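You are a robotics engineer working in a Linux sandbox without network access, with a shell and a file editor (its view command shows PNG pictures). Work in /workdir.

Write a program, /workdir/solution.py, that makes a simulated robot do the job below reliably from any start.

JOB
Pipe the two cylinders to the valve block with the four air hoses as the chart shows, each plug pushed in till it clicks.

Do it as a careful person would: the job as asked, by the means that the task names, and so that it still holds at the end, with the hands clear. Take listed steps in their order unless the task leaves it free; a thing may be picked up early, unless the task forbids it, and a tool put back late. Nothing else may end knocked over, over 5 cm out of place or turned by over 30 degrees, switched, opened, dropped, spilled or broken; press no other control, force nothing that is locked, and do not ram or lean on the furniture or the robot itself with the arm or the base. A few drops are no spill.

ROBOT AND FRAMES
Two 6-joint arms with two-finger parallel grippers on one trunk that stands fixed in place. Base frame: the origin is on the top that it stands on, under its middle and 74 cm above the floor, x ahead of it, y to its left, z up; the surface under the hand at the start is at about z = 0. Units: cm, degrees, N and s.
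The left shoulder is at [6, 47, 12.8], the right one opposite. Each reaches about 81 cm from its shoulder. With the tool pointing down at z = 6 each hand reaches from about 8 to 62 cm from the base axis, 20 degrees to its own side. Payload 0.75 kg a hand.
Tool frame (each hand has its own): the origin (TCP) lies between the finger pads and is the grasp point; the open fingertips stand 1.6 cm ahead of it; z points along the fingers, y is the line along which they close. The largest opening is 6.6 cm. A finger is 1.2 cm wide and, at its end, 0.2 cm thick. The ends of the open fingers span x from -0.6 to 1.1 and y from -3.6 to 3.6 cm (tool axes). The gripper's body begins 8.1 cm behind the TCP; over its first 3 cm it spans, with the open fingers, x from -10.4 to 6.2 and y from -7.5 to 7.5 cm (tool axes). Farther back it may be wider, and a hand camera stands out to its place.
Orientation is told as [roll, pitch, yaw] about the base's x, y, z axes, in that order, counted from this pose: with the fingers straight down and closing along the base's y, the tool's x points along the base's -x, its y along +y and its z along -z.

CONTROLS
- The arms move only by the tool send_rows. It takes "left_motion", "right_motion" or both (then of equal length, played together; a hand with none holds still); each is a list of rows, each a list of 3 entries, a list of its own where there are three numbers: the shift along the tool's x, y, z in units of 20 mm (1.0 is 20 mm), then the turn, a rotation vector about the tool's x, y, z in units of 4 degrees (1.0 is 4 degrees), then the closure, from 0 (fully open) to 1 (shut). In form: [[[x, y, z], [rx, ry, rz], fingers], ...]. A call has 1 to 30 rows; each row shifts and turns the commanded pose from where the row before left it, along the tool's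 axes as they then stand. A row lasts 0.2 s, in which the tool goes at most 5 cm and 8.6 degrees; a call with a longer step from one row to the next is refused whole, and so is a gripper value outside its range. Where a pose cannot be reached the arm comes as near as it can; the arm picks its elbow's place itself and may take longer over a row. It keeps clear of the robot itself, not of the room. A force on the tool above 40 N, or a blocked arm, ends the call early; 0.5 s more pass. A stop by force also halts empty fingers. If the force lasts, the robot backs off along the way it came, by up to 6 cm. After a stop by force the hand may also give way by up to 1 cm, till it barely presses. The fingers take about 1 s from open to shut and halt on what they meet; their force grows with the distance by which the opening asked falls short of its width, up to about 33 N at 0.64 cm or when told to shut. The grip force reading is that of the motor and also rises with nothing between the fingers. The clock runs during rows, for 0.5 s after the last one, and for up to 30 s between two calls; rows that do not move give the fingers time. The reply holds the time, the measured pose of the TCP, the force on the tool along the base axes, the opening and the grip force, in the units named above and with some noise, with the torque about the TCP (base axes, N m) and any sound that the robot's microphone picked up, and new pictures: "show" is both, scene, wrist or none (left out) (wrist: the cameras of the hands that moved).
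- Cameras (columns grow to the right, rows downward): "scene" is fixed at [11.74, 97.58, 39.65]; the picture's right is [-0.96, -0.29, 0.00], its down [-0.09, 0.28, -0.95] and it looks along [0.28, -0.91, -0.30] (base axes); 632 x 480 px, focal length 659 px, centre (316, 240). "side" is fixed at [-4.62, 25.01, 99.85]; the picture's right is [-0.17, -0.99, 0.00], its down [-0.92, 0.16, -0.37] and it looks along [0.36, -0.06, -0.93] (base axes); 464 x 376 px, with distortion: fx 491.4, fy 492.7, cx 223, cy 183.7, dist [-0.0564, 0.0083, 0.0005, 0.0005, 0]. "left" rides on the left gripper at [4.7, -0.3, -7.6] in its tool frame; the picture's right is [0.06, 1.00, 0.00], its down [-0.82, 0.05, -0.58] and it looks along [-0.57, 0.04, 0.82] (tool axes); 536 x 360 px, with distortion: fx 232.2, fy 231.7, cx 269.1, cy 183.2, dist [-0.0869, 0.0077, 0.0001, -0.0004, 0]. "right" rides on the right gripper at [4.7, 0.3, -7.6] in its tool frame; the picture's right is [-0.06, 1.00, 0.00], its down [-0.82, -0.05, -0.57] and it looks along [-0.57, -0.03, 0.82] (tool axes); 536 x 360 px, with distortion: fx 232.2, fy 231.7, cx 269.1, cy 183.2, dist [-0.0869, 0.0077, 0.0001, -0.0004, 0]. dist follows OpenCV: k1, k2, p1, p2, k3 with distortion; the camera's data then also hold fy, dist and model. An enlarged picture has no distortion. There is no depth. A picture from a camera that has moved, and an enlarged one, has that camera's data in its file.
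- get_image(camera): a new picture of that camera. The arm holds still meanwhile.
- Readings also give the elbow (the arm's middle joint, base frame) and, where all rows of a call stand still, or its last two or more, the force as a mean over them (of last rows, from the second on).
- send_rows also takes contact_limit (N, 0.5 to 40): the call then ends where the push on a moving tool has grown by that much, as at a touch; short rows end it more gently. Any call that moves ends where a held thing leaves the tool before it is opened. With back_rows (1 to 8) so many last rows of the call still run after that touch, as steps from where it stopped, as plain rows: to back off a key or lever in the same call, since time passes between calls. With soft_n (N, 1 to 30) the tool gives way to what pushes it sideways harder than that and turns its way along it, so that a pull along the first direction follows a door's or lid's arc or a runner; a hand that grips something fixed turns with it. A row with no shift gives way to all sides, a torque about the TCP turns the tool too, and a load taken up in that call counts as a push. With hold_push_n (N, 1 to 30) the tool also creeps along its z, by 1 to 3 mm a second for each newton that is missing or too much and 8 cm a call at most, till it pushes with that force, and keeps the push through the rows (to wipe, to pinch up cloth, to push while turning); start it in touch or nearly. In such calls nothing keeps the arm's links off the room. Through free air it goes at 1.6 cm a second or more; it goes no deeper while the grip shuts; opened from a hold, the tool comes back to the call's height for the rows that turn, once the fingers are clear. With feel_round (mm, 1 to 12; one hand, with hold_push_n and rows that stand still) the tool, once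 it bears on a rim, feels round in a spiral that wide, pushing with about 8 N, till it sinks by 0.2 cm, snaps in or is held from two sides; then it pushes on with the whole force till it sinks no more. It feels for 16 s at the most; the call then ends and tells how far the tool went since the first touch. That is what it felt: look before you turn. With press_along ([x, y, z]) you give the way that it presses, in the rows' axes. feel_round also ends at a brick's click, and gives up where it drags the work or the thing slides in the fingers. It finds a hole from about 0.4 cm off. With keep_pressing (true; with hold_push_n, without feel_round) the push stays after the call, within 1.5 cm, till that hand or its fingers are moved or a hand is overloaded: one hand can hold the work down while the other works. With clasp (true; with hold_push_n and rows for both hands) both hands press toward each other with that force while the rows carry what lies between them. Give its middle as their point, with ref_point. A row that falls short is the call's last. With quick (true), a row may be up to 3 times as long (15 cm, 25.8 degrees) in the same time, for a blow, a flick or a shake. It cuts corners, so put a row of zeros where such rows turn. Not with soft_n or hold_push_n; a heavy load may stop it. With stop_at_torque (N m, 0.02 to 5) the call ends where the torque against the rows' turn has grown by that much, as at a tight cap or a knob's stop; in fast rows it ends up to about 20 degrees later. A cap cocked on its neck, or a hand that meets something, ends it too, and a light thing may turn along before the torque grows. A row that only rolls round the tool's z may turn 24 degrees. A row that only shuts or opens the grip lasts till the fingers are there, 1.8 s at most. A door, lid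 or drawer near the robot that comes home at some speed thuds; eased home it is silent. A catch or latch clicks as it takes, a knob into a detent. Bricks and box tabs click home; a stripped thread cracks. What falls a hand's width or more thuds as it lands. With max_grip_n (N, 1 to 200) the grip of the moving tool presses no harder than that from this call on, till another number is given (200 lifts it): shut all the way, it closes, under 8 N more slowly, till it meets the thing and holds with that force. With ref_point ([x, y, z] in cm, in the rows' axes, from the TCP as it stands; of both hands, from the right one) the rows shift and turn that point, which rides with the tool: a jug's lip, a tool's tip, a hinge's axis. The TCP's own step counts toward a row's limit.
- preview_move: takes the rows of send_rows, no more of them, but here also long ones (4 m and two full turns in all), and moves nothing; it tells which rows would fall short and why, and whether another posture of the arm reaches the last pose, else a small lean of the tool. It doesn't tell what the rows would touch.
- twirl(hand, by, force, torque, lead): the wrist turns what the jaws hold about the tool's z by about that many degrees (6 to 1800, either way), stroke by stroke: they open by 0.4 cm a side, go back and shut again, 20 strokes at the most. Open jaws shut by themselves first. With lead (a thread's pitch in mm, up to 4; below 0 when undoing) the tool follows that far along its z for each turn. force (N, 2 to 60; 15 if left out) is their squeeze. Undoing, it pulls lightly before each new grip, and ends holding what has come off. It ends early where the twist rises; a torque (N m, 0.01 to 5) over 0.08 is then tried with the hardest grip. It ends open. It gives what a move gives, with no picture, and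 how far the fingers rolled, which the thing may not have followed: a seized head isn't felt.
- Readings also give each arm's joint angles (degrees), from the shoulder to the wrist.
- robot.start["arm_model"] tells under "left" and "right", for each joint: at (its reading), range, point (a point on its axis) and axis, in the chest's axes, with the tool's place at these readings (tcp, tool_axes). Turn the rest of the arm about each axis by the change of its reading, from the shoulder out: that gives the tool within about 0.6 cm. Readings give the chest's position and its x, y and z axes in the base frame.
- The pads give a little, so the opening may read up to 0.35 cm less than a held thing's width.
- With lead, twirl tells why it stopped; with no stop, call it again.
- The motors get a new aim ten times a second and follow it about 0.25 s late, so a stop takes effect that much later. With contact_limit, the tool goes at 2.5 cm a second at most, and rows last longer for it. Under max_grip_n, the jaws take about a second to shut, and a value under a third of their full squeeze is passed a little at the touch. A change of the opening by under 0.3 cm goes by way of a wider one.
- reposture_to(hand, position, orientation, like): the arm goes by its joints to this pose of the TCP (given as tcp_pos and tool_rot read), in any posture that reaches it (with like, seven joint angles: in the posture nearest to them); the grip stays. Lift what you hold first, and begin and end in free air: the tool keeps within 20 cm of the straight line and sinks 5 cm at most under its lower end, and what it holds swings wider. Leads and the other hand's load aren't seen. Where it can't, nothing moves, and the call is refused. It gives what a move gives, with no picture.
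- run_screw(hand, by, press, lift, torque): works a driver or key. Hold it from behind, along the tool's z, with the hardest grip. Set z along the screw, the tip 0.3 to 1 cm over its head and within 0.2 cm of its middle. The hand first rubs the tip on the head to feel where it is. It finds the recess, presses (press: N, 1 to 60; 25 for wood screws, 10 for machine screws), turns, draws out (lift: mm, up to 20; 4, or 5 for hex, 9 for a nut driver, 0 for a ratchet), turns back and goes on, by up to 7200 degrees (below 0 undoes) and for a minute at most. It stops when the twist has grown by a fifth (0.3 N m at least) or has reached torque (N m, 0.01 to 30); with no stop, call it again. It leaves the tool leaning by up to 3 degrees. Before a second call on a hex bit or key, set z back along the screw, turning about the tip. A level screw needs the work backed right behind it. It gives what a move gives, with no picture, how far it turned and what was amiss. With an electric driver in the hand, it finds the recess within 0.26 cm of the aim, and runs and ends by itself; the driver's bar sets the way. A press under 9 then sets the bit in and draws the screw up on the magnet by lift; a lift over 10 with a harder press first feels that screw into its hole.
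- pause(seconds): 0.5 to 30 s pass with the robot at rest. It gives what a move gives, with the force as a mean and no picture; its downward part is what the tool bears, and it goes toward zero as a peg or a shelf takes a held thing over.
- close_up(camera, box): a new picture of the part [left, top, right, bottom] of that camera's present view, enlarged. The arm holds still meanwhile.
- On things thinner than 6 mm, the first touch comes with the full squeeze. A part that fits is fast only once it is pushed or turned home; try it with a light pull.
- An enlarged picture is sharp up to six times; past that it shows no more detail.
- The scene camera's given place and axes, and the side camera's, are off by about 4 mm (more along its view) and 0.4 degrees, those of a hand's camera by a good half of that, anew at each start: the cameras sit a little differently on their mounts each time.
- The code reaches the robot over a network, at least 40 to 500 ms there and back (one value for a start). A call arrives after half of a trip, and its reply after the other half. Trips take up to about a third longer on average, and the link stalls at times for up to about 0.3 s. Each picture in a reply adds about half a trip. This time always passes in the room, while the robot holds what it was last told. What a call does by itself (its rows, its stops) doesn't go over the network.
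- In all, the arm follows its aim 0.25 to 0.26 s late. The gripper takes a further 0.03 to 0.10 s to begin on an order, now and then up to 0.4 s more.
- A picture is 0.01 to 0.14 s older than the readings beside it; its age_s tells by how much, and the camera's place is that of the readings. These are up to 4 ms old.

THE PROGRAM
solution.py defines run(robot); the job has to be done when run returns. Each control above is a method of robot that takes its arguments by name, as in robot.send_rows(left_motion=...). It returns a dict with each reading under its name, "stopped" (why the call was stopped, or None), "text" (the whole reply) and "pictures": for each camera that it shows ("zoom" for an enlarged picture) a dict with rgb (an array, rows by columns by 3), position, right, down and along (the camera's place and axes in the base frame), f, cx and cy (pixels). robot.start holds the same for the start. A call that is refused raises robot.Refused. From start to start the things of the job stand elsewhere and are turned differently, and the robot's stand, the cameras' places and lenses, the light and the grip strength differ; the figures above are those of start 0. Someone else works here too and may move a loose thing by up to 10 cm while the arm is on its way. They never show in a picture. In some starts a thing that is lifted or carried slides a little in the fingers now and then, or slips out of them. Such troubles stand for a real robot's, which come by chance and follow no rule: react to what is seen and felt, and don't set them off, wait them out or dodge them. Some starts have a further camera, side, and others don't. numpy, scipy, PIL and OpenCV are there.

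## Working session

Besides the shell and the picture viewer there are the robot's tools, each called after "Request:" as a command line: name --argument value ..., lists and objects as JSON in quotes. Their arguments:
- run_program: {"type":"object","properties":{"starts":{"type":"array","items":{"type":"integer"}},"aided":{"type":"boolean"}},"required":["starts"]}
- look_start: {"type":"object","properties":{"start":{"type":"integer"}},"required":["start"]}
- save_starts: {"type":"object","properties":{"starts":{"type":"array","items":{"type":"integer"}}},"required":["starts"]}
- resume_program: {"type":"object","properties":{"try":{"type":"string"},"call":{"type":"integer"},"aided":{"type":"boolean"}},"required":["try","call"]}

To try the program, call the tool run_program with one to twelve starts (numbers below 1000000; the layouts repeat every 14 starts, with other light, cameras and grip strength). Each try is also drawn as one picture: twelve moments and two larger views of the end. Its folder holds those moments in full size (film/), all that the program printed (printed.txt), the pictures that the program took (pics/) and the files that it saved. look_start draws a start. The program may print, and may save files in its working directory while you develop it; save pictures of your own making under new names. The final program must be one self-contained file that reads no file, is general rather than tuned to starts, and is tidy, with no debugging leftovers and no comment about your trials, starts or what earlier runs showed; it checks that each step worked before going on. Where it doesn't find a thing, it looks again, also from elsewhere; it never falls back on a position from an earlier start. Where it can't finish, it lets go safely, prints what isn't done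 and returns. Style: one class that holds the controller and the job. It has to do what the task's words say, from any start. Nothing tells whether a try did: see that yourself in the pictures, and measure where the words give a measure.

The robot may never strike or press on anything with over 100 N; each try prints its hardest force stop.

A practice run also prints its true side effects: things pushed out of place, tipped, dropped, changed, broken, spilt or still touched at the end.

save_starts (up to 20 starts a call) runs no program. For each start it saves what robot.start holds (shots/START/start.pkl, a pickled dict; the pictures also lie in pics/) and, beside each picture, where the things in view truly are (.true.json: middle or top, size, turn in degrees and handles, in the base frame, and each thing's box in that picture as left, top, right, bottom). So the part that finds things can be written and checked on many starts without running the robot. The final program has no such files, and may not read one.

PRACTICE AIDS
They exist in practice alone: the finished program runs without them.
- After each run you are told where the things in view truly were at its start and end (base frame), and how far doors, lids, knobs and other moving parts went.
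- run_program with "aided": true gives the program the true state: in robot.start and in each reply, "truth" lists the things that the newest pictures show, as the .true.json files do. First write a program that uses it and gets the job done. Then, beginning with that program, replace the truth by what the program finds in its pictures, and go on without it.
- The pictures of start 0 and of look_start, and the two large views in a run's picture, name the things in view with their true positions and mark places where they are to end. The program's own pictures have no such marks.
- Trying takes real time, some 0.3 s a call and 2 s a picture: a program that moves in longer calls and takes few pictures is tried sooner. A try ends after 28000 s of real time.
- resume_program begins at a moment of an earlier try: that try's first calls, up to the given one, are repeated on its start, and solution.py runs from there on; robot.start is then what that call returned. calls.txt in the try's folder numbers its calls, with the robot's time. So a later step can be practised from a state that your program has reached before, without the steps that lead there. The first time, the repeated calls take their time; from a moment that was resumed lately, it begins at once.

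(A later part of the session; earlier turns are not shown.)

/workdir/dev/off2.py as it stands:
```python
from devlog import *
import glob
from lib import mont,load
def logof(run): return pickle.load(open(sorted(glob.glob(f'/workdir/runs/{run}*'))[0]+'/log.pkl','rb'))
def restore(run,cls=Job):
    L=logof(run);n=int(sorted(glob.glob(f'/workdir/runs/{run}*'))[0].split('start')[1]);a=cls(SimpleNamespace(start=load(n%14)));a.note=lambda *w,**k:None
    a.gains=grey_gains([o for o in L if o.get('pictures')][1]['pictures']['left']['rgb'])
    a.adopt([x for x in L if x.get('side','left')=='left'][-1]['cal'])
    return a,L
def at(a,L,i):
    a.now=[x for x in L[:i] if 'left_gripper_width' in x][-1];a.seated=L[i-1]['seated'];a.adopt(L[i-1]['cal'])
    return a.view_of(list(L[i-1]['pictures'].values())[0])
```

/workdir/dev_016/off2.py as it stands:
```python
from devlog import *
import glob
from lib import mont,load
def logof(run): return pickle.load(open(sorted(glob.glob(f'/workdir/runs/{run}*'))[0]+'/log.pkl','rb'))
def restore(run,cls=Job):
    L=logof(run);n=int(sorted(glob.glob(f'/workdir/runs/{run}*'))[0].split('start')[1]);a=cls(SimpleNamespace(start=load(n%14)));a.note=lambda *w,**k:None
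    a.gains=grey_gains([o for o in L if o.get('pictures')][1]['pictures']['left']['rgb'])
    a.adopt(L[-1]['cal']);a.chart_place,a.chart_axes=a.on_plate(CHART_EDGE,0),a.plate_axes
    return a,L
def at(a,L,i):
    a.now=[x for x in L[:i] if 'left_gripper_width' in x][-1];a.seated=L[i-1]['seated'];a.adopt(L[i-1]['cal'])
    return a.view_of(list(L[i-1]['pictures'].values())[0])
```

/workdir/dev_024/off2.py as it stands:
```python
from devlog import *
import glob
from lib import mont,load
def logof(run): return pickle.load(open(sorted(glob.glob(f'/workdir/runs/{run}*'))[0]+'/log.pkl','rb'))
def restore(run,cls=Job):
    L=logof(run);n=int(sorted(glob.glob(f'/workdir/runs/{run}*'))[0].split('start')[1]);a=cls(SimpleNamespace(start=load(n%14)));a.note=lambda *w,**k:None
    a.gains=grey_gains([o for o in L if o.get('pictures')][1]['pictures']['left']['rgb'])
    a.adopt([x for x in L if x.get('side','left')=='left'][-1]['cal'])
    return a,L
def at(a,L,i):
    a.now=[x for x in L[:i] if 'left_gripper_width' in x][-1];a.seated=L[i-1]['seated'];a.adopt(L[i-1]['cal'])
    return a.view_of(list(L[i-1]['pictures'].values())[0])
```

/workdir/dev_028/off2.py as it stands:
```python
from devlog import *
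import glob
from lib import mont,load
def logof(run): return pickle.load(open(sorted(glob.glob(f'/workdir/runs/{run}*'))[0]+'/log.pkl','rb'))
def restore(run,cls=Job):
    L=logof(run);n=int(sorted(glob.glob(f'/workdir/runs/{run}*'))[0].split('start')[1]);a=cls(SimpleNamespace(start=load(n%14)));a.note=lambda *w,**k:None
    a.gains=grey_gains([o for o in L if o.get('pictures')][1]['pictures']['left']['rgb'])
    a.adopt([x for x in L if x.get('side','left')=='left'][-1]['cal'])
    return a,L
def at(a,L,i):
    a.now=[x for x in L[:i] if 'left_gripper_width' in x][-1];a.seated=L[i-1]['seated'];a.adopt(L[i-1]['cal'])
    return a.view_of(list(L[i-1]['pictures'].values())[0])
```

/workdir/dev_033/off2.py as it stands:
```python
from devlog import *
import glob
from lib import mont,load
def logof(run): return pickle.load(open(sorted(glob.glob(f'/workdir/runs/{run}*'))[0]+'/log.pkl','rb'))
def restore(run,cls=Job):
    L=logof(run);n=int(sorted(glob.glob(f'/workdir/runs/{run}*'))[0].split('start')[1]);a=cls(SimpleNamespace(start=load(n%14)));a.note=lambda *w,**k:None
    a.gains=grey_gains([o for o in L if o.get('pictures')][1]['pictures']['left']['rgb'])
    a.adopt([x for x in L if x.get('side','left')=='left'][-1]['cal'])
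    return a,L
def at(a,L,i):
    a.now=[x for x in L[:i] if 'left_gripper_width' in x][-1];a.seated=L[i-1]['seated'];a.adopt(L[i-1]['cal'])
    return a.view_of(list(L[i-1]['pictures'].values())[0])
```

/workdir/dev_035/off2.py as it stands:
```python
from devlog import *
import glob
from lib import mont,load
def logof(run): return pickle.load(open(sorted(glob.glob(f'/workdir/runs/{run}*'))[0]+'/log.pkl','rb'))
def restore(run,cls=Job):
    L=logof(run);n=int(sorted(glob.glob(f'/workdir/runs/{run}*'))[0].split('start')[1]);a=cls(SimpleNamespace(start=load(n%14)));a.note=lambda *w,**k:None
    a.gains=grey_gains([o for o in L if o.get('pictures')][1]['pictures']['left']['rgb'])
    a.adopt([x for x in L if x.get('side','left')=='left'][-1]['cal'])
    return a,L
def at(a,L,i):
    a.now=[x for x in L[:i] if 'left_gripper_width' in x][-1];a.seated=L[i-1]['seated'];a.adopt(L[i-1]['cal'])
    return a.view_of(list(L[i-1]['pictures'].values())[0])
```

View /workdir/v/a.png

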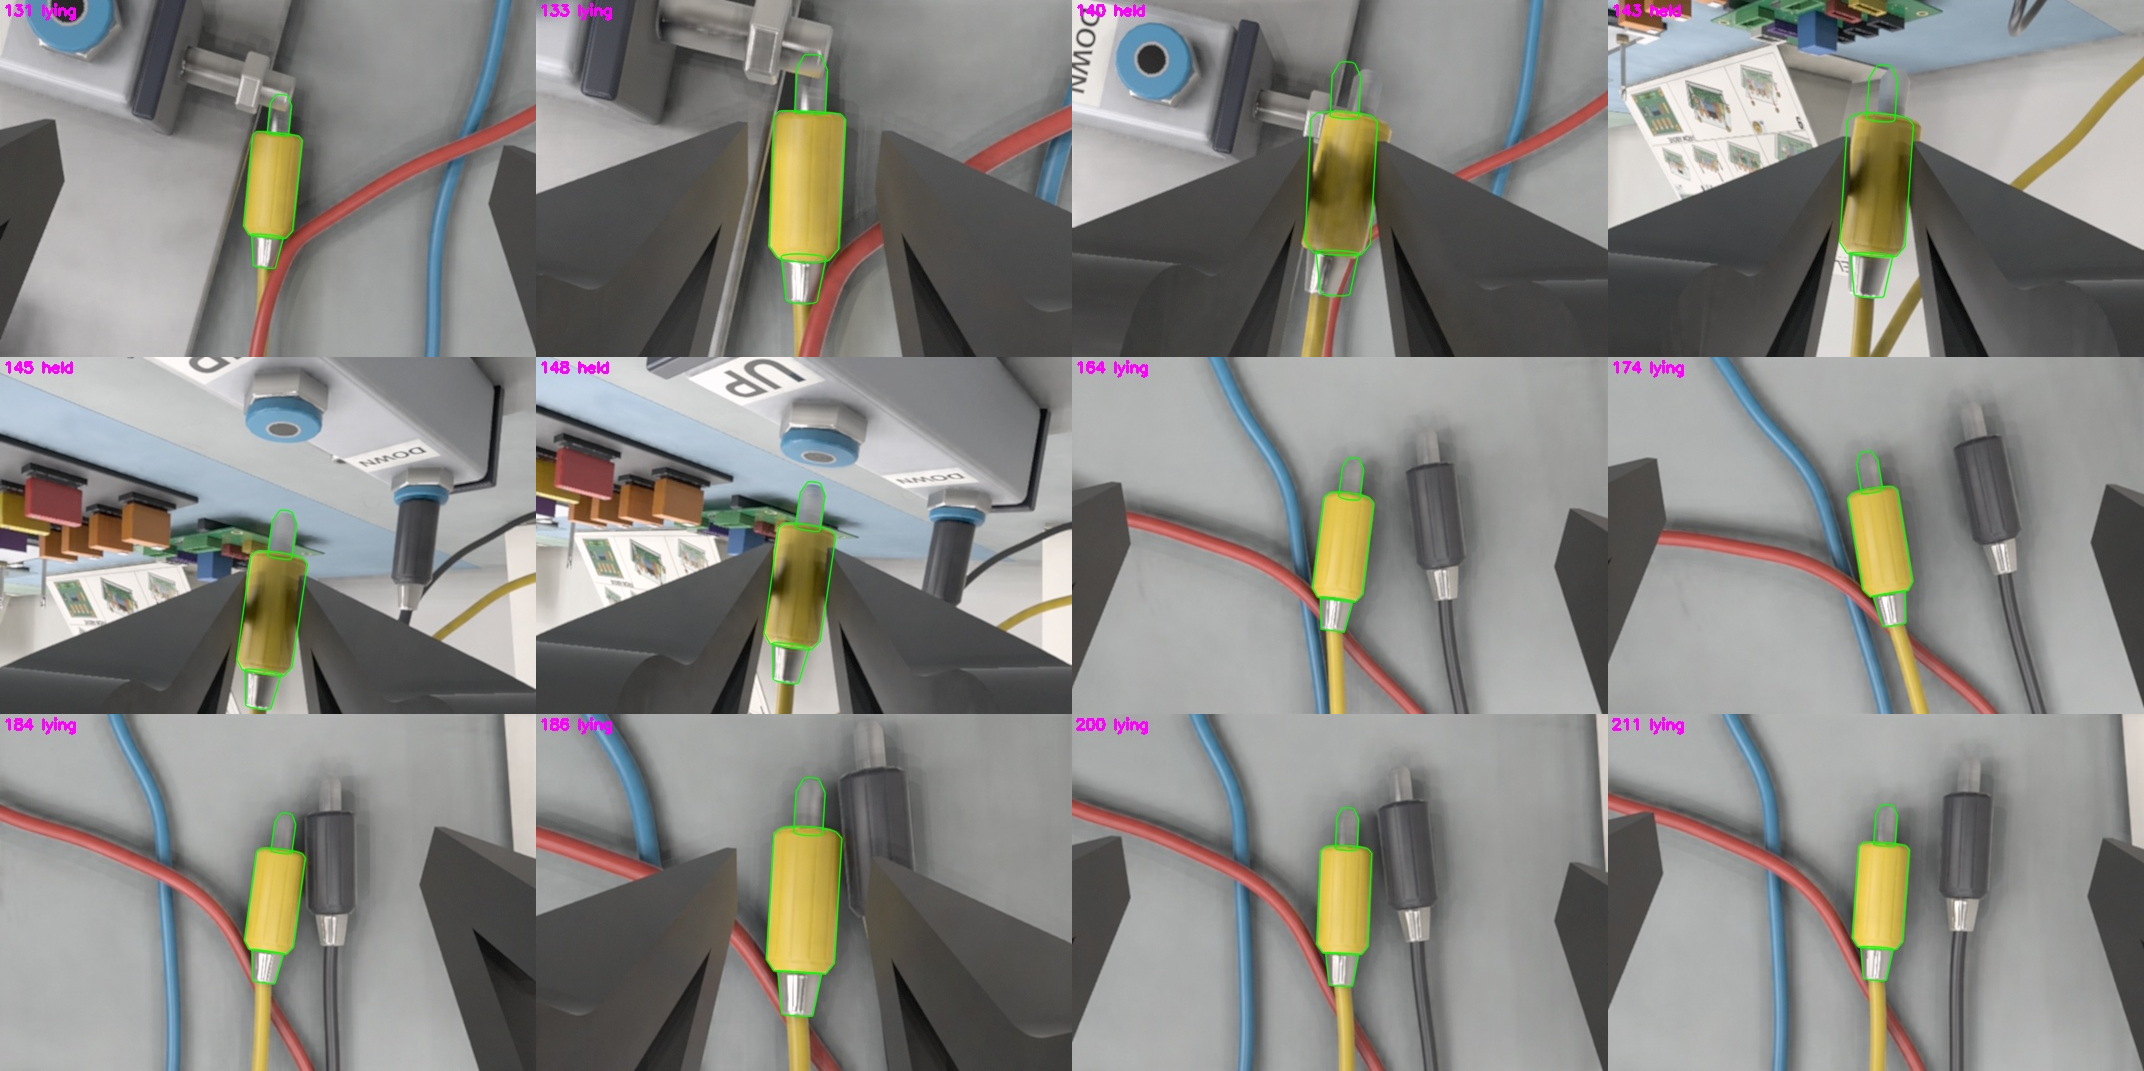

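```bash
cd /workdir; sed -n '204,249p;290,303p' runs/036_start18/trace.txt | cut -c1-150
```

```text
    > plug 0.95 [10.36 14.33  0.65] 104 1.9
129 close_in<fetch 208.9 [10.6  13.49  8.99] F [0.7, -0.1, 1.6] w 6.61   
130 PIC close_in<fetch ('yellow', array([10.3, 14.5,  0.7]), 92)  
    > near 1.01 [33.3  30.04  0.65] [-0.24  0.97  0.  ]
131 PIC measure_lying<close_in ('yellow', array([10.3, 14.5,  0.7]), 92)  
    > lying [33.35 30.1   0.64] [-0.19  0.98  0.  ] 0.99 clutter [0.07 0.   0.4 ]
    > grasp 2.0 0 60
132 take<fetch 211.7 [10.54 13.82  3.89] F [1.1, -0.4, 2.4] w 2.0   
133 PIC measure_lying<take ('yellow', array([10.3, 14.5,  0.7]), 92)  
    > lying [33.34 30.12  0.75] [-0.19  0.98  0.  ] 0.88 clutter [0.02 0.   0.41]
134 creep<set_down 213.1 [10.49 13.83  3.06] F [-2.7, 2.9, 0.5] w 2.0   
135 set_down<take 213.9 [10.49 13.86  2.35] F [-3.5, 2.9, 1.0] w 2.0   
136 set_down<take 214.8 [10.57 13.8   2.22] F [-6.3, 3.9, 11.9] w 2.04   
137 set_down<take 215.7 [10.59 13.79  2.18] F [-7.2, 4.5, 22.9] w 2.09   
    > down [ 0.05 -0.02  0.42]
138 take<fetch 216.8 [10.35 13.7   2.18] F [-9.3, 5.0, 23.8] w 1.15   
139 take<fetch 218.0 [10.65 13.84  8.01] F [0.1, 0.6, -3.5] w 1.14   
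140 PIC check_hold<take ('yellow', array([10.4, 14.6,  6.5]), 90)  
    > held [-0.28 -0.    0.59] 60.2 0.1 0.41
    > entry LIFT UP (0.4, -45)
141 insert<connect 225.6 [15.58 23.18 35.8 ] F [0.3, -0.3, 1.7] w 1.14   
142 insert<connect 231.5 [ -3.46 -13.73  16.36] F [0.8, -6.4, -1.5] w 1.12   
143 PIC check_hold<insert ('yellow', array([ -2.4, -15. ,  15.6]), 7)  
    > held [-0.33 -0.01  0.59] 58.1 0.8 0.53
    > entry LIFT UP (0.5785415163523446, -45)
144 insert<connect 233.5 [ -1.94 -15.12   9.4 ] F [-1.3, 4.3, 1.3] w 1.12   
145 PIC sight_port<insert ('yellow', array([ -0.9, -16.5,   8.6]), 5)  
    > held [-0.3   0.06  0.55] 60.0 5.2 0.67
    > port [ 0.1   0.11 -0.08] 1.0 tip [0.01 0.29 1.87] tilt [  1.88   4.31 -56.81]
    > entry LIFT UP (0.9794516517033437, -45)
146 insert<connect 235.0 [ -1.81 -15.39   8.91] F [0.2, -0.6, 2.3] w 1.12   
147 creep<insert 236.1 [ -1.82 -15.23   8.1 ] F [0.4, 0.0, 2.3] w 1.12   
148 PIC sight_port<insert ('yellow', array([ -0.7, -16.6,   7.4]), 1)  
    > held [-0.31  0.06  0.56] 60.2 5.4 0.64
    > port [ 0.12  0.06 -0.09] 1.0 tip [0.   0.04 0.61] tilt [ -0.18   0.92 -56.99]
149 creep<insert 237.5 [ -1.84 -15.28   7.72] F [-0.5, 3.3, 0.6] w 1.11   
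    > aim [-0.02  0.    0.22]
150 enter<insert 238.4 [ -1.78 -15.34   7.38] F [-0.3, 4.7, 2.6] w 1.07   
    > sunk [ 0.04 -0.03 -0.13]
151 enter<insert 239.3 [ -1.74 -15.37   7.33] F [-0.4, 4.3, 4.0] w 1.07   
    > sunk [ 0.08 -0.06 -0.17]
152 enter<insert 240.3 [ -1.72 -15.41   7.27] F [-0.9, 3.2, 5.3] w 1.07   
    > sunk [ 0.12 -0.09 -0.23]
153 enter<insert 241.2 [ -1.66 -15.46   7.23] F [-0.1, 3.3, 7.1] w 1.07   
    > sunk [ 0.19 -0.15 -0.28]
154 enter<insert 244.7 [ -2.43 -15.1    6.47] F [0.2, 0.9, 0.2] w 0.0  stopped in row 5 (left hand): the held thing left the tool; the commanded pose 
184 PIC measure_lying<close_in ('yellow', array([20.5,  3.7,  0.7]), 87) [([59.7, 14.6, 13.3], -92.0)] 
    > lying [43.71 19.37  0.64] [ 0.26  0.97 -0.  ] 1.0 clutter [0.12 0.   0.21]
    > grasp 0.0 0 60
185 take<fetch 280.9 [20.17  2.81  4.29] F [0.1, 0.9, 1.4] w 1.99   
186 PIC measure_lying<take ('yellow', array([20.5,  3.7,  0.7]), 87) [([59.7, 14.6, 13.3], -92.0)] 
    > lying [43.7  19.4   0.68] [ 0.26  0.96 -0.  ] 1.0 clutter [0.06 0.   0.22]
187 creep<set_down 282.2 [20.51  2.94  3.03] F [-4.2, 4.5, 0.1] w 1.99   
188 set_down<take 283.1 [20.55  2.86  2.62] F [-4.5, 4.4, 1.9] w 1.99   
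189 set_down<take 284.0 [20.58  2.75  2.54] F [-6.2, 4.1, 13.2] w 2.01   
190 set_down<take 284.9 [20.4   2.47  2.43] F [-5.6, 1.3, 20.0] w 1.97   
    > down [ 0.03 -0.5   0.72]
191 take<fetch 286.0 [20.24  2.34  2.26] F [-2.1, 1.8, 18.3] w 1.08   
192 take<fetch 287.4 [20.42  2.86  4.57] F [0.8, -0.9, 1.2] w 0.01  stopped in row 3 (left hand): the held thing left the tool; the commanded pose is 
    > TROUBLE stopped in row 3 (left hand): the held thing left the tool; the commanded pose is now the measured one
```

```bash
cd /workdir/dev; cat > tails.py <<'E'
from off2 import *
import os
ROW={1:18.3,6:18.3,12:18.3,2:28.3,7:28.3,9:28.3,10:28.3}
for pat in sys.argv[1:]:
  for run in sorted(glob.glob(f'/workdir/runs/{pat}*')):
    run=os.path.basename(run);n=int(run.split('start')[1]);row=ROW.get(n%14,23.3)
    if not os.path.exists(f'/workdir/runs/{run}/log.pkl'): continue
    L=logof(run);done=set();s=''
    for o in L:
        if not o.get('pictures') or not o['tag'].startswith('fetch'): continue
        for port,c in o['seated'].items():
            if port in done: continue
            done.add(port)
            if list(o['seated'].values()).count(c)>1: continue
            P=[(np.array(t['centre'])-[row,15,0]).round(0).astype(int) for t in o['truth'] if t['name']==c+' hose plug' and np.hypot(*(np.array(t['centre'][:2])-[row,15]-PORTS[port]))>1]
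            s+=f' {port}:{P[0] if P else None}'
    print(run,s)
E
python3 tails.py 016 021 036
```

```text
016_start7  LIFT DOWN:[17  7  1] LIFT UP:[14  5  1] 1:[11 30  1] 3:[15 12  1]
021_start13  LIFT DOWN:[21 10  1] LIFT UP:[14  4  1] 1:[18 28  1] 3:[18 19  1]
036_start14  LIFT DOWN:[16 14  1] LIFT UP:[20 12  1] 1:[15 28  1] 3:[16 19  1]
036_start15  LIFT DOWN:[21 10  1] LIFT UP:[18  4  1] 1:[25 22  1] 3:[20 21  1]
036_start16  LIFT DOWN:[22  8  1] LIFT UP:[18  2  1] 1:[ 7 32  1] 3:[15 20  1]
036_start17  LIFT DOWN:[21 10  1] LIFT UP:[17  3  1] 1:[ 7 31  1] 3:[18 17  1]
036_start18  LIFT DOWN:[21  5  1] LIFT UP:[11 13  1] 1:[ 9 31  1] 3:[15 16  1]
036_start19 
036_start20  LIFT DOWN:[23  8  1] LIFT UP:[16  3  1] 3:[17 20  1]
```

```bash
cd /workdir; ls; ls dev; wc -l dev/p*.py dev/devlog.py; cat dev/p1_geo.py
```

```text
dev
dev_016
dev_024
dev_028
dev_033
dev_035
pics
runs
shots
solution.py
start0
v
__pycache__
a.py
aid2.py
aided.py
arm.py
ba0.py
ba1.py
ba2.py
cal.pkl
calrun.py
ctl.py
design.py
design_r.py
devlog.py
dry.py
ed.py
exp1.py
exp_peel.py
exp_push.py
fake.py
fits.py
fric.py
hl.py
lay.py
lib.py
model_ba.py
mont.py
off.py
off2.py
p1_geo.py
p2_see.py
p3_arm.py
p4_job.py
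plan.py
ring0.py
servo0.py
servo1.py
show.py
stiff.py
strip.py
t_catch.py
t_chart.py
t_find.py
t_find2.py
t_held.py
t_lying.py
t_lying2.py
t_model.py
t_ring2.py
t_tip.py
t_trace.py
t_trace2.py
tag.py
tails.py
vw.py
  154 dev/p1_geo.py
  312 dev/p2_see.py
  344 dev/p3_arm.py
  589 dev/p4_job.py
   79 dev/plan.py
   40 dev/devlog.py
 1518 total
from itertools import product
from types import SimpleNamespace

import cv2
import numpy as np
from scipy import ndimage
from scipy.optimize import least_squares, linear_sum_assignment
from scipy.spatial.transform import Rotation

UP = np.array([0.0, 0.0, 1.0])
COLOURS = ('black', 'blue', 'red', 'yellow')

# The plate, in its own frame: the origin lies on the table under the middle of the valve row.
PORTS = {'1': (0, 5.4), '2': (0, 1.8), '3': (0, -1.8), '4': (0, -5.4),
         'LID DOWN': (5.6, 16.5), 'LID UP': (-0.8, 16.5),
         'LIFT DOWN': (5.6, -16.5), 'LIFT UP': (-0.8, -16.5)}
PORT_TOP = 4.6
# From right to left, so that the hand, which comes from the left, keeps out of the finished loops.
ORDER = ('LIFT DOWN', 'LIFT UP', '4', '1', '3', '2', 'LID UP', 'LID DOWN')
FITTINGS = np.array(
    [[-5.3, 9.7, -23, 23, 0, 0.8], [-2.8, 6.3, -7.6, 7.6, 0, 3.8], [3, 6.2, -6.6, 6.6, 0, 5],
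     [2.4, 3.6, -9.8, 9.8, 1.6, 2.8]]
    + [box for y in (-16.5, 16.5) for box in ([-4, 7.6, y - 1.6, y + 1.6, 0, 3.9],
                                              [7.6, 10.2, y - 0.6, y + 0.6, 1.6, 2.8])]
    + [[x - 0.9, x + 0.9, y - 0.9, y + 0.9, 0, PORT_TOP] for x, y in PORTS.values()])

# Turned parts as (place along the axis, radius). A plug's axis runs from its middle to its pin.
BARREL = ((1.235, 0.555), (1.15, 0.632), (-1.16, 0.632), (-1.36, 0.485))
PIN = ((2.21, 0.15), (1.98, 0.27), (1.235, 0.27))
FERRULE = ((-1.36, 0.41), (-2.16, 0.29))
COLLAR = ((0, 0.72), (-0.06, 0.828), (-0.3, 0.828))
MOUTH = ((0, 0.395),)
PLUG_RADIUS, PLUG_HALF, HOSE_RADIUS = 0.65, 2.2, 0.3

# The chart: its lower edge ahead of the valve row, its size, and each port's dot as (to the left, up the board).
CHART_EDGE, CHART_HALF_WIDTH, CHART_LENGTH, CHART_LEAN = 25.2, 21.0, 30.5, 31
CHART_DOTS = {'1': (4.55, 16.25), '2': (1.55, 16.25), '3': (-1.55, 16.25), '4': (-4.55, 16.25),
              'LID DOWN': (13.8, 21), 'LID UP': (13.8, 15.5), 'LIFT DOWN': (-13.8, 21), 'LIFT UP': (-13.8, 15.5)}

# The arms.
SHOULDERS = {'left': np.array([6.0, 47.0, 12.8]), 'right': np.array([6.0, -47.0, 12.8])}
UPPER_ARM, FOREARM, HAND, ELBOW_OFFSET = 30.585, 30.0, 19.97, 11.227
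JOINT_LOW = np.array([-175, -104, 2, -175, -105, -175.0])
JOINT_HIGH = np.array([175, 70, 178, 175, 126, 175.0])
JOINT_PLAY = np.array([0.12, 0.5, 0.3, 0, 0, 0])
JOINT_SLIGHT = np.array([0.04, 0.15, 0.07, 0, 0, 0])
JOINT_STIFFNESS = np.array([1.0, 3.5, 3.5, 0.95, 2.8, 1.0])  # N m per degree
FLANGE = np.array([[0, 0, 1.0], [0, 1, 0], [-1, 0, 0]])
FINGERS_DOWN = np.diag([-1.0, 1.0, -1.0])
FULL_OPENING = 6.6
GRIP_ANGLE = 60
GRIP_AHEAD = 1.2
FINGERTIPS = np.array([[0.88, -3.3, 1.6], [0.88, 3.3, 1.6]])
FINGER_SECTIONS = ((1.6, -0.6, 0.9, 0, 0.2), (0.4, -0.8, 1.2, 0, 0.8), (-1, -1.1, 1.5, 0.1, 1.4),
                   (-2.5, -1.4, 1.9, 0.3, 2), (-4, -1.8, 2.3, 0.5, 2.4), (-5.5, -2, 2.6, 0.7, 2.6),
                   (-7, -1.5, 1.5, 0.8, 2.6))
HAND_BOXES = (((-2.2, 2.4), (-7.5, 7.5), (-10.8, -8.1), (3, 9, 2)), ((4, 6.2), (-1.2, 1.2), (-9.6, -7.5), (2, 2, 2)),
              ((-10.4, -4), (-2.3, 2.3), (-12.5, -8.6), (4, 3, 2)), ((-2.7, 2.7), (-3, 3), (-21, -13), (2, 2, 3)))

HELD_ALONG = np.array([np.sin(np.radians(GRIP_ANGLE)), 0, np.cos(np.radians(GRIP_ANGLE))])
HELD_CENTRE = UP * GRIP_AHEAD + HELD_ALONG * 0.15
TRAVEL_HEIGHT = 17
PULL_ANGLE, TOW_HEIGHT = 10, 2.5

# Poses to look from: the tool's place on the plate, with its yaw, tilt and roll.
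PLATE_SPOTS = ((22, 17), (28, 17), (17, 20), (24, 27), (26, 7), (34, 17))
RIGHT_PLATE_POSES = ((0, -13, 27, 10, 5, 15), (3, -10, 24, 10, 0, 35), (-2, -10, 28, 20, 0, 25))
CALIBRATION_POSES = {'left': ((3, 9, 20, 10, -10, 30), (3, -6, 20, 0, 0, 20), (3, 1, 20, 5, -5, -25),
                              (5, 4, 22, -45, -10, -25), (-5, 9, 23, -30, 30, 20), (-12, 10, 29, -40, 30, 25)),
                     'right': ((1, -15, 27, 0, 5, 10), (9, -16, 27, 0, -10, 45), (1, -12, 25, 5, 10, 40),
                               (3, -11, 21, 15, 0, 45), (2, -14, 25, 50, 5, 30))}
CHART_POSES = ((2, 3, 25, 0, 70), (0, 14, 26, -25, 60), (6, 0, 27, 0, 62), (4, 8, 23, -12, 68))
EDGE_POSES = ((10, -5, 24, -35, 12), (15, 24, 27, 0, 0))
CATCH_POSES = ((6, -2, 0, 0), (9, -2, 0, 8), (9, 2, -35, 15), (12, 5, -40, 25), (14, 8, -40, 35))
SURVEY_POSES = ((13, 19, 29, 0, 0), (14, 31, 27, 0, 0), (14, 4, 27, 0, 0), (2, 16, 30, 0, -5), (4, -4, 28, 0, -5),
                (20, 28, 26, 20, 10), (-6, 4, 30, 0, -10), (12, -12, 25, -20, 5))


# Geometry

def unit(v):
    return np.asarray(v, float) / np.linalg.norm(v)


def turn(axis, degrees=1.0):
    return Rotation.from_rotvec(np.asarray(axis, float) * np.radians(degrees)).as_matrix()


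def spin(axis, degrees):
    """Rotation about base axis 0, 1 or 2."""
    c, s = np.cos(np.radians(degrees)), np.sin(np.radians(degrees))
    i, j = (axis + 1) % 3, (axis + 2) % 3
    m = np.eye(3)
    m[i, i], m[i, j], m[j, i], m[j, j] = c, -s, s, c
    return m


def turn_between(a, b):
    """Rotation vector in degrees, about the axes of a, that turns a into b."""
    return Rotation.from_matrix(a.T @ b).as_rotvec(degrees=True)


def angle_between(a, b):
    return np.degrees(np.arccos(np.clip(unit(a) @ unit(b), -1, 1)))


def level(degrees):
    return spin(2, degrees)[:, 0]


def heading_of(v):
    return np.degrees(np.arctan2(v[1], v[0]))


def frame_of(along, across):
    across = unit(across - along * (across @ along))
    return np.array([along, across, np.cross(along, across)]).T


def grip_axes(along, across, angle=GRIP_ANGLE):
    """Tool axes that hold a plug pointing along, with the jaws closing across it."""
    return frame_of(along, across) @ spin(1, 90 - angle)


def tool_axes(yaw, tilt, roll=0):
    """Fingers that lean by tilt from straight down toward the heading yaw."""
    return spin(2, yaw) @ spin(1, -tilt) @ spin(0, roll) @ FINGERS_DOWN


def box_corners(box):
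    return lattice(box[0:2], box[2:4], box[4:6], (2, 2, 2))


def poses_between(start, end, step, degrees=6):
    twist = turn_between(start[1], end[1])
    count = int(np.ceil(max(1, np.linalg.norm(end[0] - start[0]) / step, np.linalg.norm(twist) / degrees)))
    return [(start[0] + (end[0] - start[0]) * t, start[1] @ turn(twist, t)) for t in np.arange(1, count + 1) / count]


def lattice(x, y, z, counts):
    spans = [np.linspace(*span, n) for span, n in zip((x, y, z), counts)]
    return np.array(np.meshgrid(*spans)).reshape(3, -1).T


def turned(profile):
    """Points on the surface of a turned part."""
    angles = np.linspace(0, 2 * np.pi, 48, endpoint=False)
    return np.vstack([np.c_[np.full(48, s), r * np.cos(angles), r * np.sin(angles)] for s, r in profile])


def finger_points(opening):
    """The corners of the two fingers, in the tool's frame."""
    return np.array([[[x, side * (opening / 2 + y), z] for z, x0, x1, y0, y1 in FINGER_SECTIONS
                      for x in (x0, x1) for y in (y0, y1)] for side in (-1, 1)])
```

```bash
cd /workdir; cat dev/p2_see.py
```

```text
from p1_geo import *


# Pictures. A view holds a white-balanced picture, its lens, and the camera's place and axes.

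def camera_pose(picture):
    u, _, v = np.linalg.svd(np.array([picture['right'], picture['down'], picture['along']]).T)
    return np.array(picture['position'], float), u @ v


def bent(view, flat):
    k1, k2 = view.bend[:2]
    square = np.minimum((flat ** 2).sum(-1, keepdims=True), 4)
    return flat * (1 + square * (k1 + square * k2))


def project(view, points):
    local = (points - view.place) @ view.axes
    return bent(view, local[..., :2] / np.maximum(local[..., 2:], 0.1)) * view.focal + view.middle


def sight(view, pixels):
    """Directions in which the pixels look."""
    flat = seen = (pixels - view.middle) / view.focal
    for _ in range(12):
        flat = flat + seen - bent(view, flat)
    rays = np.concatenate([flat, np.ones_like(flat[..., :1])], -1) @ view.axes.T
    return rays / np.linalg.norm(rays, axis=-1, keepdims=True)


def on_plane(view, pixels, point, normal=UP):
    rays = sight(view, pixels)
    return view.place + rays * ((point - view.place) @ normal / (rays @ normal))[..., None]


def sample(image, pixels):
    """The image's values at a two-dimensional array of pixels."""
    return cv2.remap(image, pixels.astype(np.float32), None, cv2.INTER_LINEAR, borderMode=cv2.BORDER_REPLICATE)


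def in_picture(view, pixels, margin=0):
    return ((pixels >= margin) & (pixels <= np.array(view.rgb.shape[1::-1]) - 1 - margin)).all(-1)


def grey_gains(rgb):
    """The factors that take the colour cast out of a picture of mostly grey things."""
    logs = np.log(rgb[::2, ::2].reshape(-1, 3) + 2.0)
    logs = logs[(logs.mean(1) > np.log(55)) & (logs.max(1) < np.log(250))]
    casts = logs - logs.mean(1, keepdims=True)
    cast = np.median(casts, 0)
    for _ in range(3):
        off = np.linalg.norm(casts - cast, axis=1)
        cast = casts[off <= np.percentile(off, 60)].mean(0)
    return np.exp(-cast).astype(np.float32)


def tint(rgb, colour):
    """How much each pixel has of a colour: as a level that mixes linearly, and as a likeness from 0 to 1."""
    r, g, b = np.moveaxis(rgb, -1, 0)
    if colour == 'black':
        bright = rgb.max(-1)
        grey = np.clip(2 - (bright - rgb.min(-1)) / (0.25 * bright + 8), 0, 1)
        return -bright, np.clip(1.9 - bright / (0.42 * np.percentile(bright, 75) + 5), 0, 1) * grey
    amount, purity, full = {'red': (r - (g + b) / 2, r - np.maximum(g, b) - abs(g - b), 0.3),
                            'yellow': ((r + g) / 2 - b, np.minimum(r, g) - b - abs(r - g) / 2, 0.35),
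                            'blue': (b - r, np.minimum(b - r, 2 * (g - r)), 0.4)}[colour]
    return amount, np.clip(purity / (rgb.max(-1) + 8) / full * 1.3 - 0.3, 0, 1)


def outline(view, place_points, part, spacing=3.0):
    """Points on the silhouette of a turned part, in its own frame, with their outward normals in the picture."""
    points = turned(part)
    pixels = project(view, place_points(points))
    hull = cv2.convexHull(pixels.astype(np.float32), returnPoints=False).ravel()
    hull = np.r_[hull, hull[0]]
    sides = np.diff(pixels[hull], axis=0)
    lengths = np.linalg.norm(sides, axis=1) + 1e-9
    ends = np.r_[0, np.cumsum(lengths)]
    stops = np.linspace(0, ends[-1], int(np.clip(ends[-1] / spacing, 12, 300)), endpoint=False)
    side = np.searchsorted(ends, stops, 'right') - 1
    share = ((stops - ends[side]) / lengths[side])[:, None]
    normals = sides[side, ::-1] * [1, -1] / lengths[side, None]
    return points[hull[side]] * (1 - share) + points[hull[side + 1]] * share, normals, pixels[hull]


def outside(pixels, hulls, margin=2.0):
    return np.array([all(cv2.pointPolygonTest(hull.astype(np.float32), tuple(map(float, pixel)), True) < -margin
                         for hull in hulls) for pixel in pixels], bool)


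def find_edges(amount, likeness, pixels, normals, reach, sign):
    """How far along each normal the best edge lies, and its strength. The tinted side is inside for sign 1,
    outside for sign -1; for sign 0 any edge counts."""
    steps = np.arange(-reach - 3, reach + 3.1, 0.5)
    across = pixels[:, None] + normals[:, None] * steps[:, None]
    aside = normals[:, None, ::-1] * [1, -1]
    levels, likes = (sum(sample(image, across + aside * k) for k in (-1, 0, 1)) / 3 for image in (amount, likeness))
    fall = levels[:, 3:-7] - levels[:, 7:-3]
    change = np.clip((likes[:, :-10] - likes[:, 10:]) * sign, 0, 1) if sign else np.ones_like(fall)
    fall = np.maximum(fall * sign, 0) if sign else abs(fall)
    rows = np.arange(len(pixels))
    peaks = (fall[:, 1:-1] >= fall[:, :-2]) & (fall[:, 1:-1] >= fall[:, 2:])
    best = 1 + (peaks * (np.sqrt(fall) * change)[:, 1:-1] / (1 + (steps[6:-6] / reach) ** 2)).argmax(1)
    before, at, after = (fall[rows, best + k] for k in (-1, 0, 1))
    fine = np.clip((after - before) / (2 * np.maximum(2 * at - before - after, 1e-3)), -1, 1)
    strength = np.minimum(at / 12, 1) * np.minimum(change[rows, best] * 2, 1) * peaks[rows, best - 1]
    return steps[5 + best] + fine / 2, strength


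def fit_parts(view, colour, parts, centre, frame, spread, start=np.zeros(5), reaches=(8, 5, 3, 2), hidden=()):
    """Fits turned parts, given as (profile, sign of the edge, weight), to the picture's edges. The five
    unknowns are shifts along the frame's axes and tilts about its last two; spread is how far each may be off."""
    amount, likeness = tint(view.rgb, colour)
    grey = view.rgb.mean(-1)

    def placed(x, points):
        return centre + (x[:3] + points @ turn([0, x[3], x[4]]).T) @ frame.T

    x = np.array(start, float)
    for reach in reaches:
        found, covers = [], list(hidden)
        for profile, sign, weight in parts:
            points, normals, hull = outline(view, lambda p: placed(x, p), profile)
            pixels = project(view, placed(x, points))
            offsets, strength = find_edges(amount if sign else grey, likeness, pixels, normals, reach, sign)
            shown = in_picture(view, pixels, 4) & outside(pixels, hidden if sign else covers)
            found.append((points, normals, pixels + normals * offsets[:, None], strength * shown * weight))
            covers.append(hull)
        points, normals, edges, weights = (np.concatenate(column) for column in zip(*found))

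        def misses(x):
            return ((project(view, placed(x, points)) - edges) * normals).sum(1)

        for _ in range(4):
            miss = misses(x)
            trust = np.sqrt(weights / (1 + (miss / (0.25 * reach)) ** 2)) / 0.9
            pull = 1 / spread / np.sqrt(1 + (x / spread / 2) ** 2)
            slopes = np.array([(misses(x + d) - miss) * 1e3 for d in np.eye(5) / 1e3]).T
            x = x - np.linalg.lstsq(np.vstack([slopes * trust[:, None], np.diag(pull)]),
                                    np.r_[miss * trust, x * pull], rcond=None)[0]
    agree = (weights * (abs(misses(x)) < 1.2))[:len(found[0][0])]
    return SimpleNamespace(centre=placed(x, np.zeros(3)), along=frame @ turn([0, x[3], x[4]])[:, 0],
                           support=agree.mean(), hulls=covers[len(hidden):], dbg=(edges, weights, misses(x)))


def best_start(view, colour, profile, centre, frame, trials, margin=3.0):
    """Of the trial poses, given as for fit_parts, the one whose silhouette best encloses the colour."""
    likeness = cv2.GaussianBlur(tint(view.rgb, colour)[1], (0, 0), margin / 2)
    points, normals, _ = outline(view, lambda p: centre + p @ frame.T, profile, 2 * margin)
    turns = Rotation.from_rotvec(trials[:, 2:] * [0, 1, 1], degrees=True).as_matrix()
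    pixels = project(view, centre + (trials[:, None, :3] + points @ turns.transpose(0, 2, 1)) @ frame.T)
    scores = (sample(likeness, pixels - normals * margin) - sample(likeness, pixels + normals * margin)).mean(1)
    return trials[scores.argmax()]


def trial_poses(*spans):
    return np.array(np.meshgrid(*spans)).reshape(5, -1).T.astype(float)


def fit_held_plug(view, colour, centre, along):
    """The plug between the fingers. The view, the expected pose and the result are in the tool's frame."""
    frame = frame_of(along, np.eye(3)[1])
    trials = trial_poses(np.arange(-1.6, 1.61, 0.08), np.arange(-0.2, 0.21, 0.1), np.arange(-0.9, 0.91, 0.3), (-20, 0, 20), 0)
    start = best_start(view, colour, BARREL, centre, frame, trials)
    return fit_parts(view, colour, ((BARREL, 1, 1), (FERRULE, 0, 0.5), (PIN, 0, 0.5)), centre, frame,
                     np.array([1, 0.1, 0.5, 5, 2]), start * [1, 1, 1, 0.5, 1])


def fit_port(view, top, doubt, hidden=()):
    """The middle of the port that is expected at top."""
    frame = frame_of(UP, np.cross(UP, top - view.place))
    span = np.linspace(-doubt, doubt, int(doubt * 20) + 1)
    start = best_start(view, 'blue', COLLAR, top, frame, trial_poses(span, span, 0, 0, 0))
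    return fit_parts(view, 'blue', ((COLLAR, 1, 1), (MOUTH, -1, 1)), top, frame,
                     np.array([0.1, 0.25, 0.2, 0.3, 0.3]), start, hidden=hidden)


def fit_lying_plug(view, colour, centre, along, doubt, hidden=()):
    """The loose plug that is expected at centre, seen from above."""
    frame = frame_of(along, np.cross(UP, along))
    span = np.linspace(-doubt, doubt, 13)
    start = best_start(view, colour, BARREL, centre, frame, trial_poses(span, span, 0, 0, np.arange(-18, 19, 6)))
    return fit_parts(view, colour, ((BARREL, 1, 1), (FERRULE, 0, 0.5), (PIN, 0, 0.3)), centre, frame,
                     np.array([1, 1, 0.4, 2, 10]), start, hidden=hidden)


def covered(view, solids, grow=0):
    """A picture that is 1 where one of the convex solids shows."""
    mask = np.zeros(view.rgb.shape[:2], np.uint8)
    for points in solids:
        ahead = points[(points - view.place) @ view.axes[:, 2] > 0.8]
        if len(ahead) > 2:
            pixels = np.clip(project(view, ahead), -5000, 5000).astype(np.int32)
            cv2.fillConvexPoly(mask, cv2.convexHull(pixels), 1)
    return cv2.dilate(mask, np.ones((2 * grow + 1,) * 2, np.uint8)).astype(np.float32)


def find_lying_plugs(view, colour, hidden, doubtful, cell=0.16):
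    """Plugs of a colour on the table as (score, centre, along): a barrel with a hose at one end only.
    The picture is masked where hidden, and counts less where doubtful."""
    corner = np.r_[view.place[:2] - 36, PLUG_RADIUS]
    steps = np.arange(0, 72, cell)
    table = corner + np.stack([*np.meshgrid(steps, steps), np.zeros((len(steps),) * 2)], -1)
    pixels = project(view, table)
    slant = (table - view.place) @ view.axes
    shown = in_picture(view, pixels) & (slant[..., 2] > 0.55 * np.linalg.norm(slant, axis=-1))
    shown &= sample(hidden, pixels) < 0.5
    if not shown.any():
        return []
    flat = sample(view.rgb, pixels)
    amount, likeness = tint(flat, colour)
    if colour == 'black':
        filled = np.where(shown, -amount, np.median(-amount[shown])).clip(0, 255).astype(np.uint8)
        amount, least, cut = 1 + amount / (cv2.medianBlur(filled, 45) + 1.0), 0.55, 0.6
        amount = ndimage.grey_closing(amount, 3)
        likeness = 1 - np.max([tint(flat, other)[1] for other in COLOURS[1:]], 0)
    else:
        likeness, least, cut = ndimage.maximum_filter(likeness, 3), 15, 0.45
    strongest = ndimage.maximum_filter(cv2.GaussianBlur(amount * likeness * shown, (0, 0), 1.5), 13)
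    likeness = (np.clip((amount / np.maximum(strongest, least) - cut) / 0.25, 0, 1) * likeness * shown).astype(np.float32)
    global DBG; DBG = flat, likeness, corner
    blobs = cv2.GaussianBlur(likeness, (0, 0), 0.45 / cell)
    peaks = np.argwhere((blobs == ndimage.maximum_filter(blobs, 9)) & (blobs > 0.45))[:, ::-1]
    peaks = peaks[np.argsort(-blobs[peaks[:, 1], peaks[:, 0]])[:60]]
    shifts = (np.arange(-4, 5) + 1j * np.arange(-4, 5)[:, None]).ravel()
    headings = np.exp(1j * np.radians(np.arange(0, 360, 8)))
    found = []
    for peak in peaks:
        middles, ways = (a.reshape(-1, 1) for a in np.meshgrid(peak[0] + 1j * peak[1] + shifts, headings))

        def seen(along, across):
            spots = middles + ways * (np.array(along)[:, None] + 1j * np.array(across)).ravel() / cell
            return sample(likeness, np.stack([spots.real, spots.imag], -1)).reshape(-1, len(along), len(across))

        def line(sign):
            return seen(sign * np.array([2.5, 3.0, 3.5, 4.0]), np.arange(-0.6, 0.61, 0.2)).max(2).mean(1)

        body = seen((-1.1, -0.7, -0.3, 0.2, 0.6, 1), (-0.42, 0, 0.42))
        barrel = np.min([part.mean((1, 2)) for part in (body[:, :3], body[:, 3:], body[..., ::2])], 0)
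        beside = seen((-0.9, -0.3, 0.3, 0.9), (-1, 1)).mean((1, 2)) + seen((-1.8, 1.65), (-0.55, 0.55)).mean((1, 2))
        scores = barrel - 0.6 * beside + 0.25 * (line(-1) - line(1)) - 0.2 * seen((-1.8, -1.6), (-0.15, 0, 0.15)).min((1, 2))
        best = scores.argmax()
        middle, way = middles[best, 0] * cell, ways[best, 0]
        centre = corner + [middle.real, middle.imag, 0]
        score = scores[best] - 0.25 * sample(doubtful, project(view, centre[None, None]))[0, 0]
        found.append((score, centre, np.array([way.real, way.imag, 0])))
    found.sort(key=lambda plug: -plug[0])
    return [plug for k, plug in enumerate(found)
            if plug[0] > 0.5 and all(np.linalg.norm(plug[1] - better[1]) > 1.2 for better in found[:k])]


def find_fingertips(brightest, expected):
    """The outer corners of the two open fingers, in a picture that holds each pixel's brightest value."""
    corners = []
    for (u, v), inward in zip(expected, (1, -1)):
        offsets = np.stack(np.meshgrid(np.arange(-22, 22, 0.25), np.arange(-22, 22, 0.25)), -1)
        patch = sample(brightest, offsets + [u, v])
        dark = patch < (np.percentile(patch, 8) + np.percentile(patch, 60)) / 2
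        labels = ndimage.label(ndimage.binary_opening(dark, iterations=2))[0]
        finger = offsets[labels == np.bincount(labels[labels > 0]).argmax()]
        corners.append(finger[(finger @ [0.54 * inward, -0.84]).argmax()] + [u, v])
    return np.array(corners)


def find_rings(view):
    """Pixels of the holes in all blue rings. A hole shows as a gap in the blue or, in a small ring, as a dark spot."""
    r, b = view.rgb[..., 0], view.rgb[..., 2]
    blue, bright = (cv2.GaussianBlur(image, (0, 0), 0.6) for image in ((b - r) / (b + r + 30), b))
    dark = 1 - bright / (ndimage.grey_closing(bright, 9) + 1)
    holes = []
    for small, threshold in product((False, True), (0.2, 0.27, 0.14)):
        labels = ndimage.label(blue > threshold)[0]
        for number, box in enumerate(ndimage.find_objects(labels), 1):
            ring = labels[box] == number
            disc = ndimage.binary_fill_holes(ring)
            gap = disc & ~ring
            if not 35 < disc.sum() < (250 if small else 3000) or gap.sum() > 0.35 * disc.sum():
                continue
            if small:
                depth = np.maximum(dark[box] - 0.2, 0) * ndimage.binary_erosion(disc)
            else:
                depth = np.maximum(0.9 * np.median(blue[box][ring]) - blue[box], 0) * ndimage.binary_dilation(gap) * disc
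            pixels = np.argwhere(disc)
            short, long = 2 * np.sqrt(abs(np.linalg.eigvalsh(np.cov(pixels.T))))
            if not depth.any() or short < 0.4 * long or disc.sum() < 0.9 * np.pi * short * long:
                continue
            hole = np.array(ndimage.center_of_mass(depth))
            centred = np.linalg.norm(hole - pixels.mean(0)) < 0.45 * long
            hole = hole[::-1] + [box[1].start, box[0].start]
            if centred and all(np.linalg.norm(hole - other) > 5 for other in holes):
                holes.append(hole)
    return np.array(holes).reshape(-1, 2)


def match_pattern(seen, model, most_turn, most_shift, tolerance):
    """Pairs (model index, seen index) for the similarity that lays most model points on seen ones."""
    seen, model = seen[:, 0] + 1j * seen[:, 1], model[:, 0] + 1j * model[:, 1]
    best, pairs = 0, []
    for a, b in zip(*np.triu_indices(len(model), 1)):
        for i, j in zip(*np.nonzero(~np.eye(len(seen), dtype=bool))):
            scale = (seen[j] - seen[i]) / (model[b] - model[a])
            shift = abs(seen[i] - model[a])
            if abs(np.log(abs(scale) + 1e-9)) > 0.25 or abs(np.angle(scale, deg=True)) > most_turn or shift > most_shift:
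                continue
            gaps = abs((seen[i] + (model - model[a]) * scale)[:, None] - seen)
            allowed = tolerance + 0.08 * np.minimum(abs(model - model[a]), abs(model - model[b]))
            score = np.maximum(1 - (gaps.min(1) / allowed) ** 2, 0).sum() - 0.3 * shift / most_shift
            if score > best:
                best = score
                pairs = [(k, n) for k, n in enumerate(gaps.argmin(1))
                         if gaps[k, n] < allowed[k] and gaps[:, n].argmin() == k]
    return pairs
```

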